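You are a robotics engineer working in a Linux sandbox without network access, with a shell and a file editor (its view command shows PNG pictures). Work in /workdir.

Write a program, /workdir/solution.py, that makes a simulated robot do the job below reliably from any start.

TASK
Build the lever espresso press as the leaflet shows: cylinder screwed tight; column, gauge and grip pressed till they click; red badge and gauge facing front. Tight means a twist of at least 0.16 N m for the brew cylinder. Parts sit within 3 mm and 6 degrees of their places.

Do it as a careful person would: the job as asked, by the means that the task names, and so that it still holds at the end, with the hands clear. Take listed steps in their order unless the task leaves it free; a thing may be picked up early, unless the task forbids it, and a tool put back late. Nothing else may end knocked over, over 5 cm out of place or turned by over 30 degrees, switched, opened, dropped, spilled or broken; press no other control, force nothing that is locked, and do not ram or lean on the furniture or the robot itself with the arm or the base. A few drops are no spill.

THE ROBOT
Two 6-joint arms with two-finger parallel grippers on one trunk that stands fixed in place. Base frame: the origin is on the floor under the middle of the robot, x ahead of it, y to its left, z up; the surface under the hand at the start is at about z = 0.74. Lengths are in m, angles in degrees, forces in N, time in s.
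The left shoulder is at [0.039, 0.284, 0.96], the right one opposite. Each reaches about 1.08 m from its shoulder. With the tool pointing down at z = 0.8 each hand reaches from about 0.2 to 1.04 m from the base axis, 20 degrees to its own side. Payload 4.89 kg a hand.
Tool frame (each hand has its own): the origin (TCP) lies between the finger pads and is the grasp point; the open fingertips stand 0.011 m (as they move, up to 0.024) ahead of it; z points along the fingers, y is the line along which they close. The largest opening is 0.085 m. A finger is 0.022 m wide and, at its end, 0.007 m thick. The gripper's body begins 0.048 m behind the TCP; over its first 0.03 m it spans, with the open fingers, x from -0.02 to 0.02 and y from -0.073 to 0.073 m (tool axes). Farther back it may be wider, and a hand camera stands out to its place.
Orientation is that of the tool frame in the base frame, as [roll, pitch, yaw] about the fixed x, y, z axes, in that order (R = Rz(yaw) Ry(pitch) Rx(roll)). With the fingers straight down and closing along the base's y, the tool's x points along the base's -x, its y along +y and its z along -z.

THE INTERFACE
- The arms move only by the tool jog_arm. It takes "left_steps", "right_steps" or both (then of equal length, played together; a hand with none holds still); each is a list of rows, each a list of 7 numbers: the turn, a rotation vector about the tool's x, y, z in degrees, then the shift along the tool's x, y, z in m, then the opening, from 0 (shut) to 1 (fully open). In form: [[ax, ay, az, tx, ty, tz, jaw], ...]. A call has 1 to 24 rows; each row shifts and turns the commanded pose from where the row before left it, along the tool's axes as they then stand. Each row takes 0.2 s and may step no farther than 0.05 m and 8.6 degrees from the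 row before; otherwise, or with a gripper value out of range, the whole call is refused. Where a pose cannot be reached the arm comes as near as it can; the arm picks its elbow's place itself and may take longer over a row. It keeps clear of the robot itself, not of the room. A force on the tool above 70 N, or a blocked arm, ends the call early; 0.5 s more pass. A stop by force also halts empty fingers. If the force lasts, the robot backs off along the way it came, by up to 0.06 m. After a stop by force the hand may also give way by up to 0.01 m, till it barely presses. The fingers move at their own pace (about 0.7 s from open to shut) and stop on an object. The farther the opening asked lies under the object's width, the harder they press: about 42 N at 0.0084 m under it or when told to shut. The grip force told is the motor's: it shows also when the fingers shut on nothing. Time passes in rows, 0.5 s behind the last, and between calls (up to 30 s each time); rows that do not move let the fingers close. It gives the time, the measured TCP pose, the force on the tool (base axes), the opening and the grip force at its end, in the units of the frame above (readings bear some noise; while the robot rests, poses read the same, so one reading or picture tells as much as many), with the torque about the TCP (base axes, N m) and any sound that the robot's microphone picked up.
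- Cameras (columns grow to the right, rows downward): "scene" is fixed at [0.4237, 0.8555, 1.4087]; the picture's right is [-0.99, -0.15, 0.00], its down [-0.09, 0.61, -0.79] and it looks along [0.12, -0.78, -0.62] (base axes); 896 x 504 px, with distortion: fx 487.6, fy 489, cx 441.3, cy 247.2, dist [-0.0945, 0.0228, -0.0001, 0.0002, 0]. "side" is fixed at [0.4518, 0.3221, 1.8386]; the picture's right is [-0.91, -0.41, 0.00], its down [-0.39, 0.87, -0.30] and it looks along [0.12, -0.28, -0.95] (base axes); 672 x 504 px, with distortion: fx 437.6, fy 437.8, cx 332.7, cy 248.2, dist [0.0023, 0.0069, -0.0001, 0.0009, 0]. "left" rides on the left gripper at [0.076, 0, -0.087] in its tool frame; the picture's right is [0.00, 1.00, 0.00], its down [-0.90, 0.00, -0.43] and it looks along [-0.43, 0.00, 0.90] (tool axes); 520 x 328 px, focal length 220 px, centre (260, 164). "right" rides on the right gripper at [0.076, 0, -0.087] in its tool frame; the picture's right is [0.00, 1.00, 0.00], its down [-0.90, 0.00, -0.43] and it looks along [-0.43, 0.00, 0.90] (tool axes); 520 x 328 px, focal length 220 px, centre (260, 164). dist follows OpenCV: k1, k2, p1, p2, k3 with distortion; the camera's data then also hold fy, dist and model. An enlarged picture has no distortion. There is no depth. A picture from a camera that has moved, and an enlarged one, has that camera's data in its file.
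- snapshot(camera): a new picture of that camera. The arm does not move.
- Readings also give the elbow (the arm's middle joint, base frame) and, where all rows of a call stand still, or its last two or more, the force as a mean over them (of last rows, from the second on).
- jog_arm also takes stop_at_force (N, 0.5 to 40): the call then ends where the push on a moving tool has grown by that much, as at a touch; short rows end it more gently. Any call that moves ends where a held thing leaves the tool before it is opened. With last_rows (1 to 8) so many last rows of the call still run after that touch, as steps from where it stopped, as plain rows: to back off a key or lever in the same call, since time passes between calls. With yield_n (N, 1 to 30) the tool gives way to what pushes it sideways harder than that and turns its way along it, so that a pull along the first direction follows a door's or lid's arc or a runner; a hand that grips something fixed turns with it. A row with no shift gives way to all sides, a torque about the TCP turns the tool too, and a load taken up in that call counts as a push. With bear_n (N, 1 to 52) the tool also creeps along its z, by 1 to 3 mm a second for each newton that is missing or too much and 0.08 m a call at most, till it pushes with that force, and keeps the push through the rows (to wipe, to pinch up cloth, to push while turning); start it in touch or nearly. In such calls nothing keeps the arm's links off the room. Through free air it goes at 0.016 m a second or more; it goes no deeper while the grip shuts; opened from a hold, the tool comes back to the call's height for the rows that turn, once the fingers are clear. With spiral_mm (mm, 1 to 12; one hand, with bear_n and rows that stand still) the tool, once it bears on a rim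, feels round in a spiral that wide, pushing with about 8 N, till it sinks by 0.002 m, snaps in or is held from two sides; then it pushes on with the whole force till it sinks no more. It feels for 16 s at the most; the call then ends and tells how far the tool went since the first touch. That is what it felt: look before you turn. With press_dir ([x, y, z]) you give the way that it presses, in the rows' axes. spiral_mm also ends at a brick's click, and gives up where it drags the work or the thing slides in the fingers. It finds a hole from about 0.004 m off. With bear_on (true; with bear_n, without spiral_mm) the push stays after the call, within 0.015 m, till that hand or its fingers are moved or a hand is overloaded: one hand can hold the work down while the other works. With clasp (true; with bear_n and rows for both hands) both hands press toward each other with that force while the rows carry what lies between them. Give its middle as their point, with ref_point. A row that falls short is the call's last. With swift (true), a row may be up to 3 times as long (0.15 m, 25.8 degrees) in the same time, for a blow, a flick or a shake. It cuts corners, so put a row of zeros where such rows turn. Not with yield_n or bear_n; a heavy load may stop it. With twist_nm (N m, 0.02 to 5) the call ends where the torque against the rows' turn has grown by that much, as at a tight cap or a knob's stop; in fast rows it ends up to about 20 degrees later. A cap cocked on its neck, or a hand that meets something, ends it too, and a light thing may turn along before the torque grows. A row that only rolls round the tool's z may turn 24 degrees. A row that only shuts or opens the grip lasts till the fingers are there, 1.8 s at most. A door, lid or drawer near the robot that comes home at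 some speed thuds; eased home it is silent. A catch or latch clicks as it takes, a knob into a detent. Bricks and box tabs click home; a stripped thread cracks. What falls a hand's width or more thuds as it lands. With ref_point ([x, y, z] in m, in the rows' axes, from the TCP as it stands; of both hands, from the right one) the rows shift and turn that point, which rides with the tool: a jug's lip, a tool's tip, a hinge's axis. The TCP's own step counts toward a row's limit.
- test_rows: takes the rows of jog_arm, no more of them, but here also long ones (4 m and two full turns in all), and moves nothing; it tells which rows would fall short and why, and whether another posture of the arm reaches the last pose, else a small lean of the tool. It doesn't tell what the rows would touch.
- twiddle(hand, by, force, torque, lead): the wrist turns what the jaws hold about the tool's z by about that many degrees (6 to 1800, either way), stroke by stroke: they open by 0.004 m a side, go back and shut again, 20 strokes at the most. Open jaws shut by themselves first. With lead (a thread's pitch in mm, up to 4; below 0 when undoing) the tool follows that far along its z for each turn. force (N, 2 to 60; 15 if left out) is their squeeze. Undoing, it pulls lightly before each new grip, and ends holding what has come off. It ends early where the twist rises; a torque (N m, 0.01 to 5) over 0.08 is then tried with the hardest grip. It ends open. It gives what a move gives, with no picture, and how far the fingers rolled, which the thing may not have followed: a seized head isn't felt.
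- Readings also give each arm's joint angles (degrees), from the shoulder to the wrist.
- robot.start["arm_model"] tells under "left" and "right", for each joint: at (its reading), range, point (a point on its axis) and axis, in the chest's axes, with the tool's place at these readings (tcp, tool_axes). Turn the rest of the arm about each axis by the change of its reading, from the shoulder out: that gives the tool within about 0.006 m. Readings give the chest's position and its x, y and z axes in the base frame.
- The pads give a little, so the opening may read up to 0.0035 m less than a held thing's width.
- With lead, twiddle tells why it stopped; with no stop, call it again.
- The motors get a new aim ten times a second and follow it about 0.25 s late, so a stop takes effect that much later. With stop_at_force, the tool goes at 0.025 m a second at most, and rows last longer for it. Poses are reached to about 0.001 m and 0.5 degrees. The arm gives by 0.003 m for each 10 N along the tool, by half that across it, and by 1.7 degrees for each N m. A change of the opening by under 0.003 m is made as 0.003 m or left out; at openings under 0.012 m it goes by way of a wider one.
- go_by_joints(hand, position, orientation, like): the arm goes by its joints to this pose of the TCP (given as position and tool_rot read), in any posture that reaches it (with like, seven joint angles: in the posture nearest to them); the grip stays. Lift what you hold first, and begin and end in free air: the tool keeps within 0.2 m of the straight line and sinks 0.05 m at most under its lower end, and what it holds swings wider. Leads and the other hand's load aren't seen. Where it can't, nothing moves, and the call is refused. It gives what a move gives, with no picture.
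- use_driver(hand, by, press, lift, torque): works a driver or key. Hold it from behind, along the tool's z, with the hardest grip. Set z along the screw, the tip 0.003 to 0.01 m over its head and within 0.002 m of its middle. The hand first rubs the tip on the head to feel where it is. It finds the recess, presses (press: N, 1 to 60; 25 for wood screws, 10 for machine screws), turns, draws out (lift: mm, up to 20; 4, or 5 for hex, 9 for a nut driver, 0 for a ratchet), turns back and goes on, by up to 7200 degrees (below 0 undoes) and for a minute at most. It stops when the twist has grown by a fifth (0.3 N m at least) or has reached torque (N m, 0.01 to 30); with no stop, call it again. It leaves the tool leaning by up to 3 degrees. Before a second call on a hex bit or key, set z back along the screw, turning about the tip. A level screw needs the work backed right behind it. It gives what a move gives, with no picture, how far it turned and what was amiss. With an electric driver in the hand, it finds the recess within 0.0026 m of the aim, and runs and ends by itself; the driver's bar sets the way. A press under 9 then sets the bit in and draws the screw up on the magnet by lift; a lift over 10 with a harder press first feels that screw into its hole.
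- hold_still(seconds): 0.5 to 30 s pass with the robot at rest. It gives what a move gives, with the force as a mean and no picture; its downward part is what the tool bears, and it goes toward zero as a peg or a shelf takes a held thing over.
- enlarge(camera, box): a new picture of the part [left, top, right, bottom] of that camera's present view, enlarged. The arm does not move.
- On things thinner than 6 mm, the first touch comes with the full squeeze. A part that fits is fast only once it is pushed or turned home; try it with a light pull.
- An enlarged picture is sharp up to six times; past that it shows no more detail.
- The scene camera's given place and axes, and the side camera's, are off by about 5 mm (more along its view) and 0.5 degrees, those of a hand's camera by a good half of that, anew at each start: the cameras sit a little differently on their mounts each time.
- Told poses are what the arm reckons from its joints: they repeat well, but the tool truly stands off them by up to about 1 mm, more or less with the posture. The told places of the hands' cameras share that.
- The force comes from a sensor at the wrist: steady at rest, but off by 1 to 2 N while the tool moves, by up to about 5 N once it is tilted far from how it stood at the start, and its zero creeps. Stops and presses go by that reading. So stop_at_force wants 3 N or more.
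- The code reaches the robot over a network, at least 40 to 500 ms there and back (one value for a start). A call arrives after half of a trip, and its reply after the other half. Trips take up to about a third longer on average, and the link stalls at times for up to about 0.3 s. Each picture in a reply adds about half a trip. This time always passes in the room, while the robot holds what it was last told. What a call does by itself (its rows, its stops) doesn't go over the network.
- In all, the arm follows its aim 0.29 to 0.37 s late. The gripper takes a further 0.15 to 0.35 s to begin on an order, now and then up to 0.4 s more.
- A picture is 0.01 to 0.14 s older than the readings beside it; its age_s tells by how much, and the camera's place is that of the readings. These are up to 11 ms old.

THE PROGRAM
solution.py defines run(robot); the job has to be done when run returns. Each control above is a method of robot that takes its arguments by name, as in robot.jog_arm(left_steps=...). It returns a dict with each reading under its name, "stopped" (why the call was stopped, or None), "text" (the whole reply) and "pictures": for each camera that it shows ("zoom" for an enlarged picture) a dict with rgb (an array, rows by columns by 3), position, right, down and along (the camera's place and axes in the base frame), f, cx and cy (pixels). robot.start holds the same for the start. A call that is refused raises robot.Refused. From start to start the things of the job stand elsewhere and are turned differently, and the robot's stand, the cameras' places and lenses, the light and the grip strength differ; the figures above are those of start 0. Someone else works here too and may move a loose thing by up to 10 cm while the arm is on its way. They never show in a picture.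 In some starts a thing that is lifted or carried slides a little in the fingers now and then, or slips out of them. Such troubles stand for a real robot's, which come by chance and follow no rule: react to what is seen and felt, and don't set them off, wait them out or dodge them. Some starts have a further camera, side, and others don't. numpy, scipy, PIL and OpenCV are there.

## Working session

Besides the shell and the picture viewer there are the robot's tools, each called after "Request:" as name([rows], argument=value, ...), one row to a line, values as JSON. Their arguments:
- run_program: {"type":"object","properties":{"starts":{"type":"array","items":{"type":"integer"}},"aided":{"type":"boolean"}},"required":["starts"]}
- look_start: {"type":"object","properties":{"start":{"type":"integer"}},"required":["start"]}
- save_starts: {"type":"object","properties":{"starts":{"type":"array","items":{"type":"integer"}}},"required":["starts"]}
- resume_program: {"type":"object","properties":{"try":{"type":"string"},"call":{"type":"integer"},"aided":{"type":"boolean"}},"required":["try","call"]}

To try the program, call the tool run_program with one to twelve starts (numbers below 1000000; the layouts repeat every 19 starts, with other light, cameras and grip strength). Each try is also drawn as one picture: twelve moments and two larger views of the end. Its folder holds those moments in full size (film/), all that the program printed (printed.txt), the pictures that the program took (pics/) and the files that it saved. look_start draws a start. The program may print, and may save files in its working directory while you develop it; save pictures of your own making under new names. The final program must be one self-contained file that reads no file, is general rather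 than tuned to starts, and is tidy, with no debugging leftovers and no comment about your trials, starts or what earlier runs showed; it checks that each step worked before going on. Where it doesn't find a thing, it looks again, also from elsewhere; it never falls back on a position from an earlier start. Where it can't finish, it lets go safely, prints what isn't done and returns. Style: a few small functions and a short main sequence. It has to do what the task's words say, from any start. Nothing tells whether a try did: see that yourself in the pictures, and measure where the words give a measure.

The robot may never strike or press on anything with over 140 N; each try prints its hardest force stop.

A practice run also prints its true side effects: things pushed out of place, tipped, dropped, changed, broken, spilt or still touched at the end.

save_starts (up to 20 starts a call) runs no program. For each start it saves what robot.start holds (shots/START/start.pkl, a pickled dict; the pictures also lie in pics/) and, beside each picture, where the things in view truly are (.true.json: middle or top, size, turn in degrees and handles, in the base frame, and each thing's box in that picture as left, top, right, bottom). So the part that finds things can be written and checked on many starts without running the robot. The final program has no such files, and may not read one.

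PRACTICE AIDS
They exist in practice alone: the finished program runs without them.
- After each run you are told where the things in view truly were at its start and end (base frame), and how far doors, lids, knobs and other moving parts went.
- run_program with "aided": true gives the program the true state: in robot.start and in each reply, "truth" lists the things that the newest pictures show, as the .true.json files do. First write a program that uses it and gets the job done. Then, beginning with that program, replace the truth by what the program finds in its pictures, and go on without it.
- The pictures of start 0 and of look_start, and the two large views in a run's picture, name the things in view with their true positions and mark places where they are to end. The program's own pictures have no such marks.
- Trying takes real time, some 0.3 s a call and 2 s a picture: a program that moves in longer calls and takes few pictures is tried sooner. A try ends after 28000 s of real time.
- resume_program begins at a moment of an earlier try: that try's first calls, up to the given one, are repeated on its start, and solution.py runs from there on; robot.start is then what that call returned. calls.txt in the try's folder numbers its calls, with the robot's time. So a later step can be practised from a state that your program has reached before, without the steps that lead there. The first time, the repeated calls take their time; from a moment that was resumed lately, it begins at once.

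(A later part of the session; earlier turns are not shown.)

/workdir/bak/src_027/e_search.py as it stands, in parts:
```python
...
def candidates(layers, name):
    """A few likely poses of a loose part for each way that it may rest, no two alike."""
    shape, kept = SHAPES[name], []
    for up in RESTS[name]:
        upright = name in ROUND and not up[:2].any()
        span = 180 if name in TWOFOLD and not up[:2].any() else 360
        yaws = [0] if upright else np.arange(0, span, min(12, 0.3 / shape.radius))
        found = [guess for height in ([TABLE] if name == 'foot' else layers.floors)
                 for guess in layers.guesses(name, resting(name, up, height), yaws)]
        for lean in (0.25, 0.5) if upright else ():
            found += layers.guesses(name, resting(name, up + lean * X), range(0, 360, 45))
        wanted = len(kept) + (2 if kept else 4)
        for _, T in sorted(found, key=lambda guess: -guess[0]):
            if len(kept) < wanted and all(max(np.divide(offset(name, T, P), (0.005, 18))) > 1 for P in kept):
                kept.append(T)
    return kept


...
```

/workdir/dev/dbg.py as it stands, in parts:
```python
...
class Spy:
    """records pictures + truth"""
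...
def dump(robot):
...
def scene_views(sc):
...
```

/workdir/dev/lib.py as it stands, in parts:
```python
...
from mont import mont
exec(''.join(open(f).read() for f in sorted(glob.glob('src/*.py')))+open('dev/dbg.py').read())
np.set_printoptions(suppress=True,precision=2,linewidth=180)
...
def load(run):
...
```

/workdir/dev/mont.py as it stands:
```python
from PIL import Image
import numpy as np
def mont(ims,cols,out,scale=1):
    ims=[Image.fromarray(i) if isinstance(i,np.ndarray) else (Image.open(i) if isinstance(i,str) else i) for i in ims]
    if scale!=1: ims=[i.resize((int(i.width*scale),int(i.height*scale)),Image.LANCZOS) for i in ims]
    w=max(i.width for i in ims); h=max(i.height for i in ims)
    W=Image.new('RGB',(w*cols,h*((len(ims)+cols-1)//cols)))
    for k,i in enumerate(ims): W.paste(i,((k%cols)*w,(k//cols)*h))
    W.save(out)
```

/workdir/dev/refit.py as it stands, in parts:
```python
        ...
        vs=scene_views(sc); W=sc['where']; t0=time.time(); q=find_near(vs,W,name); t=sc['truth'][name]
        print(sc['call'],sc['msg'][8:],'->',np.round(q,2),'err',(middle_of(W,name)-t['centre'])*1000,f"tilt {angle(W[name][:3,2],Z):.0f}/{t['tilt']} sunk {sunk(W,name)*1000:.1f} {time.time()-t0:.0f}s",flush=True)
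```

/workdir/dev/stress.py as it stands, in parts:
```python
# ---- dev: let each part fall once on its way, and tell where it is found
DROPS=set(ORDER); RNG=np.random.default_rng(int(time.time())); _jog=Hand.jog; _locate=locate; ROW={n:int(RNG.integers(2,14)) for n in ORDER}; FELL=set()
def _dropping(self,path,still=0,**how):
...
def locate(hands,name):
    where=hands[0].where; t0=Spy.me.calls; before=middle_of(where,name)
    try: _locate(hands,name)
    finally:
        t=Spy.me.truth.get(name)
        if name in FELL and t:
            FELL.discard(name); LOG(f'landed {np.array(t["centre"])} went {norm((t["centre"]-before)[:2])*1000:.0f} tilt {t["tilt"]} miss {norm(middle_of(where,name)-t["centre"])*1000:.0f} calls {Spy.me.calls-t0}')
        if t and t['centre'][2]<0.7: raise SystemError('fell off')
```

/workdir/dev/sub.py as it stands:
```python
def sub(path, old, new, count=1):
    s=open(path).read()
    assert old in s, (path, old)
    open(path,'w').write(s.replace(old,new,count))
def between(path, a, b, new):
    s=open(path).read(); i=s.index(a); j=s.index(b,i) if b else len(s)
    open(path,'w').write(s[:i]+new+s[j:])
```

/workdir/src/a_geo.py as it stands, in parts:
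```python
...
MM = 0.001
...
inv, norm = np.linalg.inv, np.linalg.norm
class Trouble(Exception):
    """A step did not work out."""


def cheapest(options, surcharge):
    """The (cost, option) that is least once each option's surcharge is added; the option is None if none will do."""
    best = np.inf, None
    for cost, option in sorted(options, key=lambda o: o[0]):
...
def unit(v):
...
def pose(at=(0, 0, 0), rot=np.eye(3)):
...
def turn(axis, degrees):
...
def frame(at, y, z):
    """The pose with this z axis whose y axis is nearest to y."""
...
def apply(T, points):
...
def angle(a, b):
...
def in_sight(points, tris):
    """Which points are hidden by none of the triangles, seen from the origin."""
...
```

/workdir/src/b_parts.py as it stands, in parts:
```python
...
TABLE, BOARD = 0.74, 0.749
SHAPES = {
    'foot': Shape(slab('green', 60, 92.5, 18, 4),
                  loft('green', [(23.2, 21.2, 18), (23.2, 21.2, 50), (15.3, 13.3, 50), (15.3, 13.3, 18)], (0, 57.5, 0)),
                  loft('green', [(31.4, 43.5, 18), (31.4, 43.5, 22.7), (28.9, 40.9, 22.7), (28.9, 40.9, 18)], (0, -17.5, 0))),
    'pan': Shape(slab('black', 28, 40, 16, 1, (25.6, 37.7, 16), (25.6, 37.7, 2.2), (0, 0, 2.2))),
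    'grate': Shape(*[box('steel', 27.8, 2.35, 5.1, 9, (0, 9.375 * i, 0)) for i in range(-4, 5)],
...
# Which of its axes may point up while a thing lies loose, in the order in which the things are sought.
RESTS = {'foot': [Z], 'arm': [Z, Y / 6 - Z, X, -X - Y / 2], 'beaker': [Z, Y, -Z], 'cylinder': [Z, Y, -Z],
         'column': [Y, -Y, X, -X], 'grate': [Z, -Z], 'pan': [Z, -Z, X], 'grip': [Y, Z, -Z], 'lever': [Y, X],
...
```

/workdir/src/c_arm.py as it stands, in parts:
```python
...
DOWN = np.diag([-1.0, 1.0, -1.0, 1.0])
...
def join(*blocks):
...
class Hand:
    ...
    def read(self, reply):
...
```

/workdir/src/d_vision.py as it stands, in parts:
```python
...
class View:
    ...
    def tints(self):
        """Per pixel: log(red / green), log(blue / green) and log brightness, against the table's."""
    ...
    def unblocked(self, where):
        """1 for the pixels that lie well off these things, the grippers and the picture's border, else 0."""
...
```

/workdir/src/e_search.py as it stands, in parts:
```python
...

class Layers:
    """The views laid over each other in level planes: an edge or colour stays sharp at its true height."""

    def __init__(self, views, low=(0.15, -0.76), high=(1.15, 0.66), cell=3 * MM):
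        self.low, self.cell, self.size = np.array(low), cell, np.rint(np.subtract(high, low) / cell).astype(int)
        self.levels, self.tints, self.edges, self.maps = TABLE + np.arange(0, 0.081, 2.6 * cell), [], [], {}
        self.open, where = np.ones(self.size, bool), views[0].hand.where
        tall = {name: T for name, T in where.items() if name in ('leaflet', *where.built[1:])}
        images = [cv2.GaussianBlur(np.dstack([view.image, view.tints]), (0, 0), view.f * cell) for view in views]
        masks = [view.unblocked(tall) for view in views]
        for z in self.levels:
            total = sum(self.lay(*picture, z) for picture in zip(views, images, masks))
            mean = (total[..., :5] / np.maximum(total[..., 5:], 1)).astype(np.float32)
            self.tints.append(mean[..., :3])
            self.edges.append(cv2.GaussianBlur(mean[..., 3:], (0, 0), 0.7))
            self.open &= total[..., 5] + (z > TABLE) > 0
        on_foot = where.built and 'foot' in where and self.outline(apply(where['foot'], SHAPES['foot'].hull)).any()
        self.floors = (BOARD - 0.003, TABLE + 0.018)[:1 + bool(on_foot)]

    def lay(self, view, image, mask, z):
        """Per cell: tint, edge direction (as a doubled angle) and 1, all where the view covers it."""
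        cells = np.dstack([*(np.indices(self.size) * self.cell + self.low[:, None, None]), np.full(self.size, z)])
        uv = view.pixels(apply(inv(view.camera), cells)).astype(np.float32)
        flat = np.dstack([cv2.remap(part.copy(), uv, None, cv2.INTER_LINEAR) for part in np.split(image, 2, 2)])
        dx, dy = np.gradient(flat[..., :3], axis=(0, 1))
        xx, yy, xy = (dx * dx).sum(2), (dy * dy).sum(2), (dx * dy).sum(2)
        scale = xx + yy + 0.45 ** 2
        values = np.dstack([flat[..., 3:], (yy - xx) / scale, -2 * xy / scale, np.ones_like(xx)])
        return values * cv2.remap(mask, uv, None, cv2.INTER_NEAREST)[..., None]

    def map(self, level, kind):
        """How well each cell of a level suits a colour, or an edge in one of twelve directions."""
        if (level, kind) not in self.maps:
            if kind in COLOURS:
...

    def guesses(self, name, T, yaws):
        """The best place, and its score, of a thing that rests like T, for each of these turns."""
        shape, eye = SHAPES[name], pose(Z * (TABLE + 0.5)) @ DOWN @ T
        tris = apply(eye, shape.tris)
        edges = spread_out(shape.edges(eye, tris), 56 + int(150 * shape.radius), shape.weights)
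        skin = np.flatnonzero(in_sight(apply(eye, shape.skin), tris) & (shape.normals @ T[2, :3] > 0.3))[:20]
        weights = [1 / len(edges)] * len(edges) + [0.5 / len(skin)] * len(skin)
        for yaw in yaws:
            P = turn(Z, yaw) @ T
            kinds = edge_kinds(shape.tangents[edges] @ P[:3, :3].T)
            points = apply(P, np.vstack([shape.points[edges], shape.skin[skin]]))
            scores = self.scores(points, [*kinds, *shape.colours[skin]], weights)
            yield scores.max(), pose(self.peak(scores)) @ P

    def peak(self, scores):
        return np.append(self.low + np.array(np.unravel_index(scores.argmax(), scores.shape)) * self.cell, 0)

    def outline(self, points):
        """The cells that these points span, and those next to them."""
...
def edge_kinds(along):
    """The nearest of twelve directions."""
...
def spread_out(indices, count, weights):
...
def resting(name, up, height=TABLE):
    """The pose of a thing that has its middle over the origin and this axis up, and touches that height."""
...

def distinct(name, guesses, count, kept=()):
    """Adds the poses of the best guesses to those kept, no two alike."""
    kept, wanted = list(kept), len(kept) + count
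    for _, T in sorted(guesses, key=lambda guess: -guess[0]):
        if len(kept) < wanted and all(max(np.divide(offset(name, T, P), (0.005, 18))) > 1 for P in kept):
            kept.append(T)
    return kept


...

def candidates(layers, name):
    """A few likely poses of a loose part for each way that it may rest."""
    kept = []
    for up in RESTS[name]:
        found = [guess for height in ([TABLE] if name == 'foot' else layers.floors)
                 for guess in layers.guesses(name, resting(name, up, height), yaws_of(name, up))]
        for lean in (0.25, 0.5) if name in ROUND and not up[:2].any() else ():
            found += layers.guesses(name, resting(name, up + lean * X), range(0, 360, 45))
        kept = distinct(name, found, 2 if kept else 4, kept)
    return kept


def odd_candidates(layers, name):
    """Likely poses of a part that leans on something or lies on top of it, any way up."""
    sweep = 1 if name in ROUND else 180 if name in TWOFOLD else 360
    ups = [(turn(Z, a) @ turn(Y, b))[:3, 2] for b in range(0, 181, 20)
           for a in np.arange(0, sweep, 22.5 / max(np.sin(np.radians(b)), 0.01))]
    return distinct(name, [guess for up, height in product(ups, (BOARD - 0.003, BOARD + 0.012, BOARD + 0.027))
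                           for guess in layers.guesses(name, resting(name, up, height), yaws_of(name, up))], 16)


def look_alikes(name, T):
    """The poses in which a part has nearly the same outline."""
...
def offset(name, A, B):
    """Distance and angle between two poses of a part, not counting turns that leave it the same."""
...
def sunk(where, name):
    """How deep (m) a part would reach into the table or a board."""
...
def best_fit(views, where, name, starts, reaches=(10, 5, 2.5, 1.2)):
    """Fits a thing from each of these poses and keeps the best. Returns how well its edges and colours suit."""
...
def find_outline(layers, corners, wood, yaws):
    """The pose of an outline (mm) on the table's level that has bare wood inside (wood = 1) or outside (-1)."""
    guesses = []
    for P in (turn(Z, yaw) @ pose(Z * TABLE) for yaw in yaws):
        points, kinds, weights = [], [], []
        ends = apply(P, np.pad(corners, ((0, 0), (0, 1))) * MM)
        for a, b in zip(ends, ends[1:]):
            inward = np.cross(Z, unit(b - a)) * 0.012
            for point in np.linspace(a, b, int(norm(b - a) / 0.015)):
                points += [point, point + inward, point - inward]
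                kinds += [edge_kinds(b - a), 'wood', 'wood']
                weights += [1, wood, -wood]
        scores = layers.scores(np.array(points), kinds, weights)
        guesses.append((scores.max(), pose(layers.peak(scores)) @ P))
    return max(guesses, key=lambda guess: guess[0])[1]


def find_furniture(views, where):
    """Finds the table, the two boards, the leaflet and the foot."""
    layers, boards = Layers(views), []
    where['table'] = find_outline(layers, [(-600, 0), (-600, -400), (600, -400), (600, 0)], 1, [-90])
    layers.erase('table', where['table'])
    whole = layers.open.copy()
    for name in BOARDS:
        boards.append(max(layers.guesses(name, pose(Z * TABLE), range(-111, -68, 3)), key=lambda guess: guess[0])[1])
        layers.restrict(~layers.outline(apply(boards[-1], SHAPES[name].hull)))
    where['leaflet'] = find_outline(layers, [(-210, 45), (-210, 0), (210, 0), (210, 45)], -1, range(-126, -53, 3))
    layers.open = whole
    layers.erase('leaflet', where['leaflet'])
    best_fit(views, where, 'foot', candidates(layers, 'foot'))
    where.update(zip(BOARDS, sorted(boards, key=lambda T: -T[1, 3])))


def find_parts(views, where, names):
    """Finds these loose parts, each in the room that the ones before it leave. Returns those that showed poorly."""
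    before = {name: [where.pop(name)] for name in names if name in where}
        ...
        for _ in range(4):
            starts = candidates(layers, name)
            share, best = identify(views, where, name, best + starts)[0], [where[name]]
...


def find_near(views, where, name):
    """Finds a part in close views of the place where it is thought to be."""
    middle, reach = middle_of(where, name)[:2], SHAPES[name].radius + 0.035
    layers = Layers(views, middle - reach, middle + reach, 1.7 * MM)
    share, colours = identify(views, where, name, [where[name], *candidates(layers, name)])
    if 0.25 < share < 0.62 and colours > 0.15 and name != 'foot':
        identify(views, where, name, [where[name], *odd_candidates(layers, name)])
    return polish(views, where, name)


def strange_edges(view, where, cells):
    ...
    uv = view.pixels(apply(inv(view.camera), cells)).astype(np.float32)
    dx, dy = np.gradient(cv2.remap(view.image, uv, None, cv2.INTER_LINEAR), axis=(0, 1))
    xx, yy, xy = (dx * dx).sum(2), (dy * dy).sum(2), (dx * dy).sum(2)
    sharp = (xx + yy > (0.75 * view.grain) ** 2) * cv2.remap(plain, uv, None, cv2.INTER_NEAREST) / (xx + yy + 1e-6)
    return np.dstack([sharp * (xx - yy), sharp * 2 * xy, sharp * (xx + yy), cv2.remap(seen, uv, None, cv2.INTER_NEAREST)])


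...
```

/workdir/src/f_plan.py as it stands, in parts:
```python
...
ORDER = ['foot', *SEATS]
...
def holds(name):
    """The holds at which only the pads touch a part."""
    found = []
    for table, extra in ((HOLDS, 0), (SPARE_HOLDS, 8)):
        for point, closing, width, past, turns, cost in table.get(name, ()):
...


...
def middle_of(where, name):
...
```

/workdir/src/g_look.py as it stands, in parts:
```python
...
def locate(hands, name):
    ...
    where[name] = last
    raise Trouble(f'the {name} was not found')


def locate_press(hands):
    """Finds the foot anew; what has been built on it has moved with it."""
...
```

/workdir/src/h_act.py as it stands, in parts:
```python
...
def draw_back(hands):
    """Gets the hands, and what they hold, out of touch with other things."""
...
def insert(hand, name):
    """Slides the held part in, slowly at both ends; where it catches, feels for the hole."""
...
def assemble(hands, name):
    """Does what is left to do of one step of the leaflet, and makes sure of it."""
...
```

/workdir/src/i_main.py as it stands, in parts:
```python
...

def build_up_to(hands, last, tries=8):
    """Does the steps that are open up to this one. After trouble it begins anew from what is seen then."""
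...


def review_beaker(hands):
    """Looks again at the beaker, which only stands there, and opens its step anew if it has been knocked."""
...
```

View /tmp/m3.png

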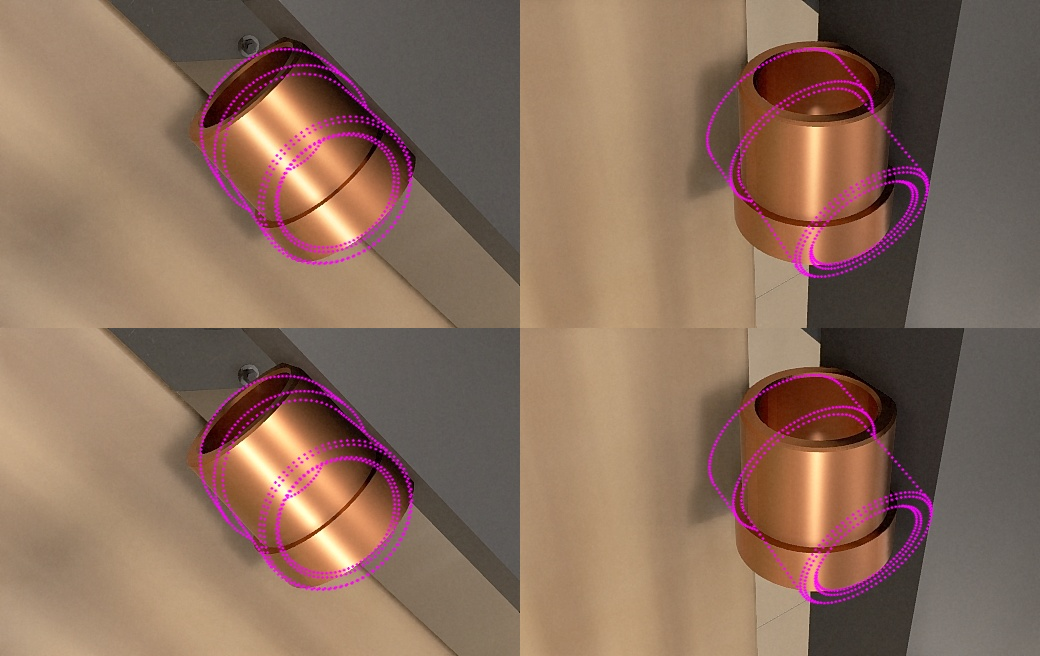

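```bash
cd /workdir && export OMP_NUM_THREADS=1 OPENBLAS_NUM_THREADS=1; cat > /tmp/t.py <<'E'
exec(open('dev/lib.py').read())
name='cylinder'
scs=[s for s in pickle.load(open('runs/028_start9/scenes.pkl','rb')) if s['names'][0]==name and s['msg'].startswith('inspect')]
for sc in scs[2:4]+scs[-2:]:
    vs=scene_views(sc); W=sc['where']; t=sc['truth'][name]; c=np.array(t['centre'])
    m,r=middle_of(W,name)[:2],SHAPES[name].radius+.035; L=Layers(vs,m-r,m+r,1.7*MM)
    print(sc['call'],c,[round(angle(v.told[:3,2],-Z)) for v in vs],L.open.mean())
    for T in candidates(L,name): print('   ',(apply(T,SHAPES[name].middle)-c)*1000,T[:3,2])
    G=[frame(c-s*Y*.028,Z,s*Y) for s in(1,-1)]; print(best_fit(vs,W,name,G),W[name][:3,2],sunk(W,name))
E
timeout 300 python3 /tmp/t.py | tail -22
```

```text
    [183.31 -88.17  10.01] [-0.45 -0.02 -0.89]
(0, 0) [0. 1. 0.] 0.00040624145819412316
1616 [ 0.19 -0.04  0.77] [25, 25] 0.7151342975206612
    [14.34 -4.36 11.85] [-0.02 -0.45  0.89]
    [12.64 -9.46  8.11] [-0.   -0.24  0.97]
    [ 0.74 -2.66 11.85] [0.02 0.45 0.89]
    [ 4.14 -4.36  8.11] [0.17 0.17 0.97]
    [2.44 0.74 8.7 ] [ 1.   -0.01  0.  ]
    [ 2.44 -9.46  8.7 ] [0.99 0.12 0.  ]
    [12.64 -4.36 10.01] [-0.02  0.45 -0.89]
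    [ 0.74  0.74 10.01] [-0.33  0.3  -0.89]
(np.float64(0.7918043880260999), np.float32(0.60847706)) [-0.08 -0.99 -0.12] 0.0004831732660098287
1620 [ 0.19 -0.04  0.77] [25, 55] 0.859375
    [ 6.34 -8.49 11.85] [-0.02 -0.45  0.89]
    [  8.04 -11.89   8.11] [-0.   -0.24  0.97]
    [  2.94 -20.39   8.11] [ 0.17 -0.17  0.97]
    [  6.34 -23.79   8.11] [0.   0.24 0.97]
    [ 18.24 -15.29   8.7 ] [-1.  0.  0.]
    [ 2.94 -5.09  8.7 ] [ 1.   -0.01  0.  ]
    [  4.64 -18.69   7.11] [-0.24 -0.   -0.97]
    [  4.64 -13.59   7.11] [-0.17  0.17 -0.97]
(np.float64(0.773626060045364), np.float32(0.5377415)) [-0.08 -0.99 -0.12] 0.00039589184871891003
```

```bash
cd /workdir && export OMP_NUM_THREADS=1 OPENBLAS_NUM_THREADS=1; python3 - <<'E'
import sys; sys.path.insert(0,'dev')
from sub import *
sub('src/e_search.py','''        self.floors = (BOARD - 0.003, TABLE + 0.018)[:1 + bool(on_foot)]
''','''        self.floors = (BOARD - 0.003, TABLE + 0.018)[:1 + bool(on_foot)]
        middle = pose((*np.add(low, high) / 2, 0))  # one view shows a thing from its side, many as from above
        self.eye = inv(views[0].camera) @ middle if len(views) == 1 else pose(Z * (TABLE + 0.5)) @ DOWN
''')
between('src/e_search.py',"    def guesses(self","    def peak(",'''    def suit(self, name, T):
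        """For each cell: how well the edges and colours of a thing at T suit when it is shifted there."""
        shape, local = SHAPES[name], self.eye @ T
        tris, ray = apply(local, shape.tris), unit(inv(self.eye)[:3, 3] - Z * TABLE)
        edges = spread_out(shape.edges(local, tris), 56 + int(150 * shape.radius), shape.weights)
        skin = np.flatnonzero(shape.normals[:150] @ (ray @ T[:3, :3]) > 0.3)
        skin = skin[in_sight(apply(local, shape.skin[skin]), tris)][:20] if len(skin) else skin
        along = shape.tangents[edges] @ T[:3, :3].T
        return self.scores(apply(T, np.vstack([shape.points[edges], shape.skin[skin]])),
                           [*edge_kinds(along - along[:, 2:] * ray / ray[2]), *shape.colours[skin]],
                           [1 / len(edges)] * len(edges) + [0.5 / max(len(skin), 1)] * len(skin))

''')
sub('src/e_search.py',"def distinct(",'''def guesses(stack, name, T, yaws):
    """The score and the best place, by these layers together, of a thing that rests like T, for each of these turns."""
    for P in (turn(Z, yaw) @ T for yaw in yaws):
        scores = sum(layers.suit(name, P) for layers in stack)
        yield scores.max(), pose(stack[0].peak(scores)) @ P


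def distinct(''')
s=open('src/e_search.py').read()
s=s.replace("def distinct(name, guesses,","def distinct(name, found,").replace("in sorted(guesses, key","in sorted(found, key")
s=s.replace("def candidates(layers, name)","def candidates(stack, name)").replace("def odd_candidates(layers, name)","def odd_candidates(stack, name)")
s=s.replace("else layers.floors)","else stack[0].floors)").replace("for guess in layers.guesses(name","for guess in guesses(stack, name").replace("found += layers.guesses(name","found += guesses(stack, name")
s=s.replace("max(layers.guesses(name, pose","max(guesses([layers], name, pose").replace("candidates(layers, 'foot')","candidates([layers], 'foot')").replace("starts = candidates(layers, name)","starts = candidates([layers], name)")
s=s.replace("    layers = Layers(views, middle - reach, middle + reach, 1.7 * MM)","    stack = [Layers([view], middle - reach, middle + reach, 1.7 * MM) for view in views]").replace("*candidates(layers, name)","*candidates(stack, name)").replace("*odd_candidates(layers, name)","*odd_candidates(stack, name)")
s=s.replace("""    guesses = []
    for P in (turn(Z, yaw) @ pose""","""    found = []
    for P in (turn(Z, yaw) @ pose""").replace("        guesses.append((scores","        found.append((scores").replace("return max(guesses, key","return max(found, key")
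open('src/e_search.py','w').write(s)
E
(timeout 500 python3 dev/refit.py 027_start8 grate 170 345 > /tmp/a.txt 2>&1 & timeout 500 python3 dev/refit.py 028_start9 cylinder 660 900 > /tmp/b.txt 2>&1; wait); cat /tmp/a.txt /tmp/b.txt
```

```text
174 0.38 0.52 -> [0.78 0.6 ] err [ 2.12  0.49 -4.83] tilt 38/142 sunk 2.3 33s
184 0.47 0.48 -> [0.78 0.45] err [ 2.65  0.04 -4.52] tilt 38/142 sunk 2.1 4s
223 0.50 0.47 -> [0.83 0.54] err [-0.2  -0.34 -0.96] tilt 142/142 sunk 0.8 35s
227 0.48 0.49 -> [0.84 0.52] err [-0.4  -0.21 -0.37] tilt 142/142 sunk 0.1 4s
231 0.34 0.50 -> [0.83 0.59] err [-0.51  0.39 -0.52] tilt 142/142 sunk 0.1 34s
241 0.29 0.48 -> [0.8  0.49] err [-0.58 -0.54 -0.91] tilt 142/142 sunk 0.7 35s
280 0.40 0.49 -> [0.86 0.61] err [-0.7   0.03 -0.41] tilt 142/142 sunk 0.2 34s
284 0.23 0.44 -> [0.49 0.56] err [19.71  6.24 23.21] tilt 82/142 sunk 0.9 33s
294 0.35 0.35 -> [0.67 0.46] err [  4.59   6.87 -11.14] tilt 39/142 sunk 4.5 33s
304 0.48 0.48 -> [0.85 0.59] err [-0.39 -0.57 -0.66] tilt 142/142 sunk 0.3 4s
343 0.37 0.53 -> [0.86 0.6 ] err [-0.48  0.37 -0.07] tilt 142/142 sunk -0.1 34s
670 0.42 0.00 -> [0.34 0.  ] err [ 219.37 -177.76   23.92] tilt 26/97 sunk -3.3 3s
683 0.19 0.51 -> [0.29 0.54] err [21.7  -2.94 14.59] tilt 99/97 sunk -11.1 11s
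689 0.27 0.07 -> [0.24 0.05] err [172.86 -45.34  13.77] tilt 24/97 sunk -2.6 4s
729 0.20 0.50 -> [0.16 0.58] err [13.21 -2.48  7.6 ] tilt 24/97 sunk 2.0 3s
734 0.12 0.34 -> [0.12 0.41] err [ 160.11 -453.57   12.45] tilt 39/97 sunk 1.3 3s
746 0.19 0.49 -> [0.19 0.49] err [ 3.31 -1.71  8.8 ] tilt 22/97 sunk 0.7 3s
786 0.20 0.57 -> [0.2  0.54] err [ 1.26 -2.26  7.33] tilt 5/97 sunk -3.1 3s
797 0.18 0.58 -> [0.16 0.6 ] err [16.47 -6.51 17.97] tilt 16/97 sunk -9.3 3s
806 0.22 0.00 -> [0.22 0.  ] err [ 205.31 -167.01   32.59] tilt 34/97 sunk -10.4 3s
818 0.21 0.55 -> [0.21 0.54] err [1.   1.39 4.21] tilt 3/97 sunk -0.7 3s
859 0.20 0.52 -> [0.22 0.53] err [ 0.86 -3.47  9.35] tilt 41/97 sunk 2.6 3s
863 0.22 0.62 -> [0.21 0.49] err [  2.73 -11.18   9.72] tilt 25/97 sunk 1.8 3s
875 0.19 0.55 -> [0.3  0.56] err [21.79 -2.47 13.77] tilt 100/97 sunk -10.0 3s
```

```bash
cd /workdir && export OMP_NUM_THREADS=1 OPENBLAS_NUM_THREADS=1; cat > /tmp/t.py <<'E'
exec(open('dev/lib.py').read())
name='cylinder'
scs=[s for s in pickle.load(open('runs/028_start9/scenes.pkl','rb')) if s['names'][0]==name and s['msg'].startswith('inspect')]
for sc in scs[-2:]:
    vs=scene_views(sc); W=sc['where']; t=sc['truth'][name]; c=np.array(t['centre'])
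    m,r=middle_of(W,name)[:2],SHAPES[name].radius+.035; S=[Layers([v],m-r,m+r,1.7*MM) for v in vs]
    best_fit(vs,W,name,[frame(c-s*Y*.028,Z,s*Y) for s in(1,-1)]); G=W[name]; G0=pose(-middle_of(W,name)*(1,1,0))@G
    print('true',[round(float(l.suit(name,G0).max()),2) for l in S],sum(l.suit(name,G0) for l in S).max())
    for T in candidates(S,name): 
        T0=pose(-apply(T,SHAPES[name].middle)*(1,1,0))@T; print('   ',T[:3,2],[round(float(l.suit(name,T0).max()),2) for l in S],sum(l.suit(name,T0) for l in S).max())
    for h in(TABLE,TABLE+.006):
        T0=turn(Z,0)@resting(name,Y,h)
        print(h,[(round(float(s),2),yaw) for yaw in range(0,360,90) for s,P in guesses(S,name,T0,[yaw])])
im=np.hstack([np.clip(norm(l.edges[4],axis=2)*255,0,255) for l in S]+[l.open*255 for l in S]); cv2.imwrite('/tmp/m4.png',cv2.resize(im.astype(np.uint8),None,fx=3,fy=3))
E
timeout 300 python3 /tmp/t.py | tail -22
```

```text
true [0.39, 0.59] 0.97078073
    [ 0.3  -0.33  0.89] [0.33, 0.61] 0.8676733
    [ 0.17 -0.17  0.97] [0.39, 0.56] 0.86335224
    [-0.02 -0.45  0.89] [0.42, 0.52] 0.8487376
    [ 0.24 -0.    0.97] [0.36, 0.54] 0.8428458
    [-0.99  0.13  0.  ] [0.49, 0.64] 1.0803432
    [ 1.   -0.01  0.  ] [0.58, 0.65] 1.0438385
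    [-0.    0.24 -0.97] [0.43, 0.47] 0.8773516
    [-0.24 -0.   -0.97] [0.39, 0.47] 0.80792606
0.74 [(0.69, 0), (1.06, 90), (0.7, 180), (1.04, 270)]
0.746 [(0.67, 0), (1.04, 90), (0.54, 180), (1.05, 270)]
true [0.74, 0.9] 1.6385504
    [-0.02 -0.45  0.89] [0.7, 0.61] 1.1741929
    [-0.   -0.24  0.97] [0.63, 0.56] 1.1432287
    [0.17 0.17 0.97] [0.64, 0.54] 1.1332817
    [0.   0.24 0.97] [0.54, 0.54] 1.0426918
    [-1.  0.  0.] [0.75, 0.5] 1.2013597
    [ 0.99 -0.14  0.  ] [0.76, 0.48] 1.1297688
    [-0.17  0.17 -0.97] [0.59, 0.55] 1.0751027
    [ 0.17  0.17 -0.97] [0.66, 0.5] 1.0644151
0.74 [(0.95, 0), (1.22, 90), (1.24, 180), (1.17, 270)]
0.746 [(0.89, 0), (1.22, 90), (1.05, 180), (1.15, 270)]
```

View /tmp/m4.png

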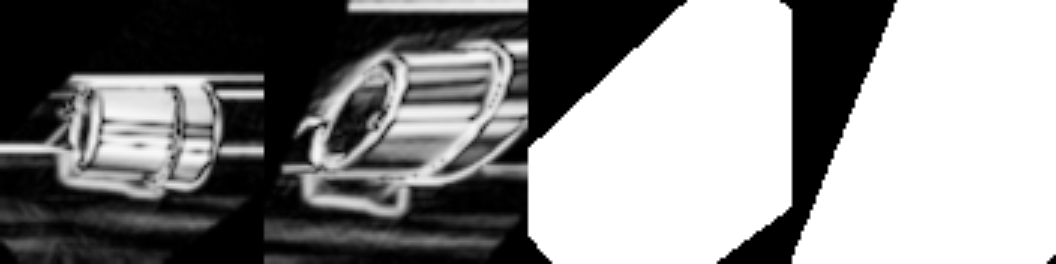

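```bash
cd /workdir && export OMP_NUM_THREADS=1 OPENBLAS_NUM_THREADS=1; cat > dev/mkset.py <<'E'
# close views with their right pose -> dev/set.pkl
exec(open('dev/lib.py').read())
out=[]
for run in sorted(glob.glob('runs/02[4-9]_*'))+sorted(glob.glob('runs/03*')):
    if not os.path.exists(f'{run}/scenes.pkl'): continue
    seen={}
    for sc in pickle.load(open(f'{run}/scenes.pkl','rb')):
        n=sc['names'][0]
        if not sc['msg'].startswith('inspect') or n=='foot' or n not in sc['truth']: continue
        t=sc['truth'][n]; c=np.array(t['centre']); d=norm(middle_of(sc['where'],n)-c); G=None
        if float(sc['msg'].split()[1])>.5 and norm((middle_of(sc['where'],n)-c)[:2])<.004 and n!='grate': G=sc['where'][n]
        elif n=='cylinder' and '028' in run and d<.03 and c[0]<.2 and sc['call']%3==0:
            s2=dict(sc); vs=scene_views(s2); q=best_fit(vs,s2['where'],n,[frame(c-s*Y*.028,Z,s*Y) for s in(1,-1)]); G=s2['where'][n] if q[0]>.6 else None
        if G is not None:
            key=(n,tuple(np.round(c,1))); seen[key]=seen.get(key,0)+1
            if seen[key]<=(8 if n=='cylinder' else 1): out.append((run[5:],n,G,sc))
pickle.dump(out,open('dev/set.pkl','wb')); print(len(out))
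E
timeout 500 python3 dev/mkset.py
cat > dev/cand.py <<'E'
# how often a candidate lies near the right pose; argv: edits as old=>new
import sys,glob
src=open('dev/lib.py').read()
edits=[a.split('=>') for a in sys.argv[1:]]
def patched(s):
    for a,b in edits:
        assert a in s,a
        s=s.replace(a,b.replace('\\n','\n'))
    return s
exec(src.replace("exec(''.join(open(f).read() for f in sorted(glob.glob('src/*.py')))","exec(patched(''.join(open(f).read() for f in sorted(glob.glob('src/*.py'))))"))
bad=[]; t0=time.time(); data=pickle.load(open('dev/set.pkl','rb')); rng=np.random.default_rng(0)
for run,n,G,sc in data:
    vs=scene_views(sc); m,r=apply(G,SHAPES[n].middle)[:2]+rng.normal(0,.01,2),SHAPES[n].radius+.035
    C=candidates(close_stack(vs,m,r),n); A=look_alikes(n,G)
    if not any(max(np.divide(offset(n,T,P),(.009,20)))<1 for T in C for P in A): bad.append(f'{n[:4]}{angle(G[:3,2],Z):.0f}')
print(len(bad),'of',len(data),f'{time.time()-t0:.0f}s',*sorted(bad))
E
python3 - <<'E'
import sys; sys.path.insert(0,'dev')
from sub import *
sub('src/e_search.py',"def find_near(","def close_stack(views, middle, reach):\n    return [Layers([view], middle - reach, middle + reach, 1.7 * MM) for view in views]\n\n\ndef find_near(")
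sub('src/e_search.py',"    stack = [Layers([view], middle - reach, middle + reach, 1.7 * MM) for view in views]","    stack = close_stack(views, middle, reach)")
sub('src/b_parts.py',"'cylinder': [Z, Y, -Z]","'cylinder': [Z, Y - Z / 12, -Z]")
E
HP='dx, dy = np.gradient(flat[..., :3], axis=(0, 1))=>dx, dy = np.gradient(flat[..., :3] - cv2.GaussianBlur(flat[..., :3], (0, 0), 2), axis=(0, 1))'
(timeout 400 python3 dev/cand.py & timeout 400 python3 dev/cand.py "$HP"; wait)
```

```text
126
11 of 126 159s colu85 cyli96 cyli96 cyli97 cyli97 cyli97 cyli97 cyli97 cyli97 pist104 plat0
10 of 126 162s colu85 cyli96 cyli96 cyli97 cyli97 cyli97 cyli97 cyli97 cyli97 plat0
```

```bash
cd /workdir; export OMP_NUM_THREADS=1 OPENBLAS_NUM_THREADS=1; 
HP='dx, dy = np.gradient(flat[..., :3], axis=(0, 1))=>dx, dy = np.gradient(flat[..., :3] - cv2.GaussianBlur(flat[..., :3], (0, 0), 1.5), axis=(0, 1))'
DIL='np.sin(kind * np.pi / 6)])=>np.sin(kind * np.pi / 6)]); values = cv2.blur(cv2.dilate(values, np.ones((3, 3))), (3, 3))'
FL='(BOARD - 0.003, TABLE + 0.018)[:1 + bool(on_foot)]=>(TABLE, BOARD, TABLE + 0.018)[:2 + bool(on_foot)]'
(echo A $(timeout 500 python3 dev/cand.py "$HP" "$DIL") & echo B $(timeout 500 python3 dev/cand.py "$HP" "$FL"); wait)
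```

```text
A 9 of 126 157s colu85 cyli96 cyli97 cyli97 cyli97 cyli97 cyli97 cyli97 plat0
B 4 of 126 261s colu85 cyli97 cyli97 plat0
```

```bash
cd /workdir && export OMP_NUM_THREADS=1 OPENBLAS_NUM_THREADS=1; 
HP='dx, dy = np.gradient(flat[..., :3], axis=(0, 1))=>dx, dy = np.gradient(flat[..., :3] - cv2.GaussianBlur(flat[..., :3], (0, 0), 1.5), axis=(0, 1))'
DIL='np.sin(kind * np.pi / 6)])=>np.sin(kind * np.pi / 6)]); values = cv2.blur(cv2.dilate(values, np.ones((3, 3))), (3, 3))'
FL='(BOARD - 0.003, TABLE + 0.018)[:1 + bool(on_foot)]=>(TABLE, BOARD, TABLE + 0.018)[:2 + bool(on_foot)]'
(echo A $(timeout 500 python3 dev/cand.py "$FL") & echo B $(timeout 500 python3 dev/cand.py "$HP" "$FL" "$DIL"); wait)
```

```text
A 7 of 126 254s colu85 cyli96 cyli96 cyli97 cyli97 cyli97 plat0
B 5 of 126 255s colu85 cyli97 cyli97 cyli97 plat0
```

```bash
cd /workdir && python3 - <<'E'
import sys; sys.path.insert(0,'dev')
from sub import *
between('src/e_search.py',"class Layers:","    def lay(",'''class Layers:
    """Views laid over each other in level planes: an edge or colour stays sharp at its true height.

    Many views show a thing as from above. A single one is a close view, and shows it as from its own place.
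    """

    def __init__(self, views, low=(0.15, -0.76), high=(1.15, 0.66), cell=3 * MM):
        self.low, self.cell, self.size = np.array(low), cell, np.rint(np.subtract(high, low) / cell).astype(int)
        self.levels, self.tints, self.edges, self.maps = TABLE + np.arange(0, 0.081, 2.6 * cell), [], [], {}
        self.open, self.close, where = np.ones(self.size, bool), len(views) == 1, views[0].hand.where
        tall = {name: T for name, T in where.items() if name in ('leaflet', *where.built[1:])}
        images = [cv2.GaussianBlur(np.dstack([view.image, view.tints]), (0, 0), view.f * cell) for view in views]
        masks = [view.unblocked(tall) for view in views]
        for z in self.levels:
            total = sum(self.lay(*picture, z) for picture in zip(views, images, masks))
            mean = (total[..., :5] / np.maximum(total[..., 5:], 1)).astype(np.float32)
            self.tints.append(mean[..., :3])
            self.edges.append(cv2.GaussianBlur(mean[..., 3:], (0, 0), 0.7))
            self.open &= total[..., 5] + (z > TABLE) > 0
        self.eye, self.floors = pose(Z * (TABLE + 0.5)) @ DOWN, [BOARD - 0.003]
        if self.close:
            self.eye, self.floors = inv(views[0].camera) @ pose((*np.add(low, high) / 2, 0)), [TABLE, BOARD]
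        if where.built and 'foot' in where and self.outline(apply(where['foot'], SHAPES['foot'].hull)).any():
            self.floors.append(TABLE + 0.018)

''')
sub('src/e_search.py',"        dx, dy = np.gradient(flat[..., :3], axis=(0, 1))\n        xx, yy, xy = (dx * dx).sum(2), (dy * dy).sum(2), (dx * dy).sum(2)\n        scale",
"        shading = cv2.GaussianBlur(flat[..., :3], (0, 0), 1.5) if self.close else 0\n        xx, yy, xy = gradient_products(flat[..., :3] - shading)\n        scale")
sub('src/e_search.py',"""    dx, dy = np.gradient(cv2.remap(view.image, uv, None, cv2.INTER_LINEAR), axis=(0, 1))
    xx, yy, xy = (dx * dx).sum(2), (dy * dy).sum(2), (dx * dy).sum(2)
""","""    xx, yy, xy = gradient_products(cv2.remap(view.image, uv, None, cv2.INTER_LINEAR))
""")
sub('src/e_search.py',"class Layers:",'''def gradient_products(image):
    dx, dy = np.gradient(image, axis=(0, 1))
    return (dx * dx).sum(2), (dy * dy).sum(2), (dx * dy).sum(2)


class Layers:''')
between('src/e_search.py',"def close_stack(","def find_near(","")
sub('src/e_search.py',"    stack = close_stack(views, middle, reach)","    stack = [Layers([view], middle - reach, middle + reach, 1.7 * MM) for view in views]")
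sub('src/e_search.py',"if 0.25 < share < 0.62 and colours > 0.15 and name != 'foot':","if share < 0.6 and share + colours > 0.6 and name != 'foot':")
sub('dev/cand.py',"close_stack(vs,m,r)","[Layers([v],m-r,m+r,1.7*MM) for v in vs]")
sub('src/a_geo.py','''    """A step did not work out."""
''','''    """A step did not work out."""


class NotFound(Trouble):
    """A part did not show, in spite of a search of the whole table."""
''')
sub('src/g_look.py',"raise Trouble(f'the {name} was not found')","raise NotFound(f'the {name} was not found')")
between('src/i_main.py',"def build_up_to(","def review_beaker",'''def build_up_to(hands, last):
    """Does the steps that are open up to this one. After trouble it begins anew from what is seen then."""
    where, troubles = hands[0].where, []
    while len(troubles) < 10 and troubles.count(NotFound) < 3:
        try:
            if troubles:
                draw_back(hands)
            if troubles and where.built:
                locate_press(hands)
            for name in ORDER[:ORDER.index(last) + 1]:
                if name not in where.built:
                    assemble(hands, name)
            return
        except Trouble as trouble:
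            print(f'Trouble: {trouble}.')
            troubles.append(type(trouble))
    raise Trouble(f'gave up after {len(troubles)} tries')


''')
sub('dev/stress.py',"DROPS=set(ORDER);","DROPS=set(ORDER[8:]);")
sub('dev/stress.py',"        if t and t['centre'][2]<0.7: raise SystemError('fell off')","        if t and t['centre'][2]<0.7 or Spy.me.calls-t0>100: raise SystemError('fell off or not found')")
E
export OMP_NUM_THREADS=1 OPENBLAS_NUM_THREADS=1; (timeout 280 python3 dev/refit.py 028_start9 cylinder 660 830 > /tmp/b.txt 2>&1 & timeout 280 python3 dev/det.py 0 > /tmp/a.txt 2>&1; wait); cat /tmp/a.txt /tmp/b.txt; EXTRA=dev/stress.py bash dev/mk.sh
```

```text
19 survey: doubt['piston'] 44s | close:
21 survey:  34s | close: grip1 82/65+338 BAD(3,4)
23 survey: doubt['pin'] 39s | close:
670 0.42 0.00 -> [0.34 0.  ] err [ 219.37 -177.76   23.92] tilt 26/97 sunk -3.3 4s
683 0.19 0.51 -> [0.73 0.58] err [ 0.44 -0.91 -0.39] tilt 97/97 sunk 0.1 4s
689 0.27 0.07 -> [0.24 0.05] err [172.86 -45.34  13.77] tilt 24/97 sunk -2.6 4s
729 0.20 0.50 -> [0.65 0.57] err [ 0.33 -1.15  0.02] tilt 97/97 sunk -0.7 3s
734 0.12 0.34 -> [0.12 0.41] err [ 160.11 -453.57   12.45] tilt 39/97 sunk 1.3 3s
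746 0.19 0.49 -> [0.65 0.56] err [ 0.56 -1.15  0.07] tilt 96/97 sunk -0.3 3s
786 0.20 0.57 -> [0.74 0.6 ] err [ 0.31 -1.34 -0.57] tilt 96/97 sunk -0.0 3s
797 0.18 0.58 -> [0.7  0.55] err [ 0.99 -0.69 -0.62] tilt 97/97 sunk 0.4 3s
806 0.22 0.00 -> [0.22 0.  ] err [ 205.31 -167.01   32.59] tilt 34/97 sunk -10.4 4s
818 0.21 0.55 -> [0.63 0.58] err [ 0.25 -0.86  0.07] tilt 96/97 sunk -0.5 3s
```

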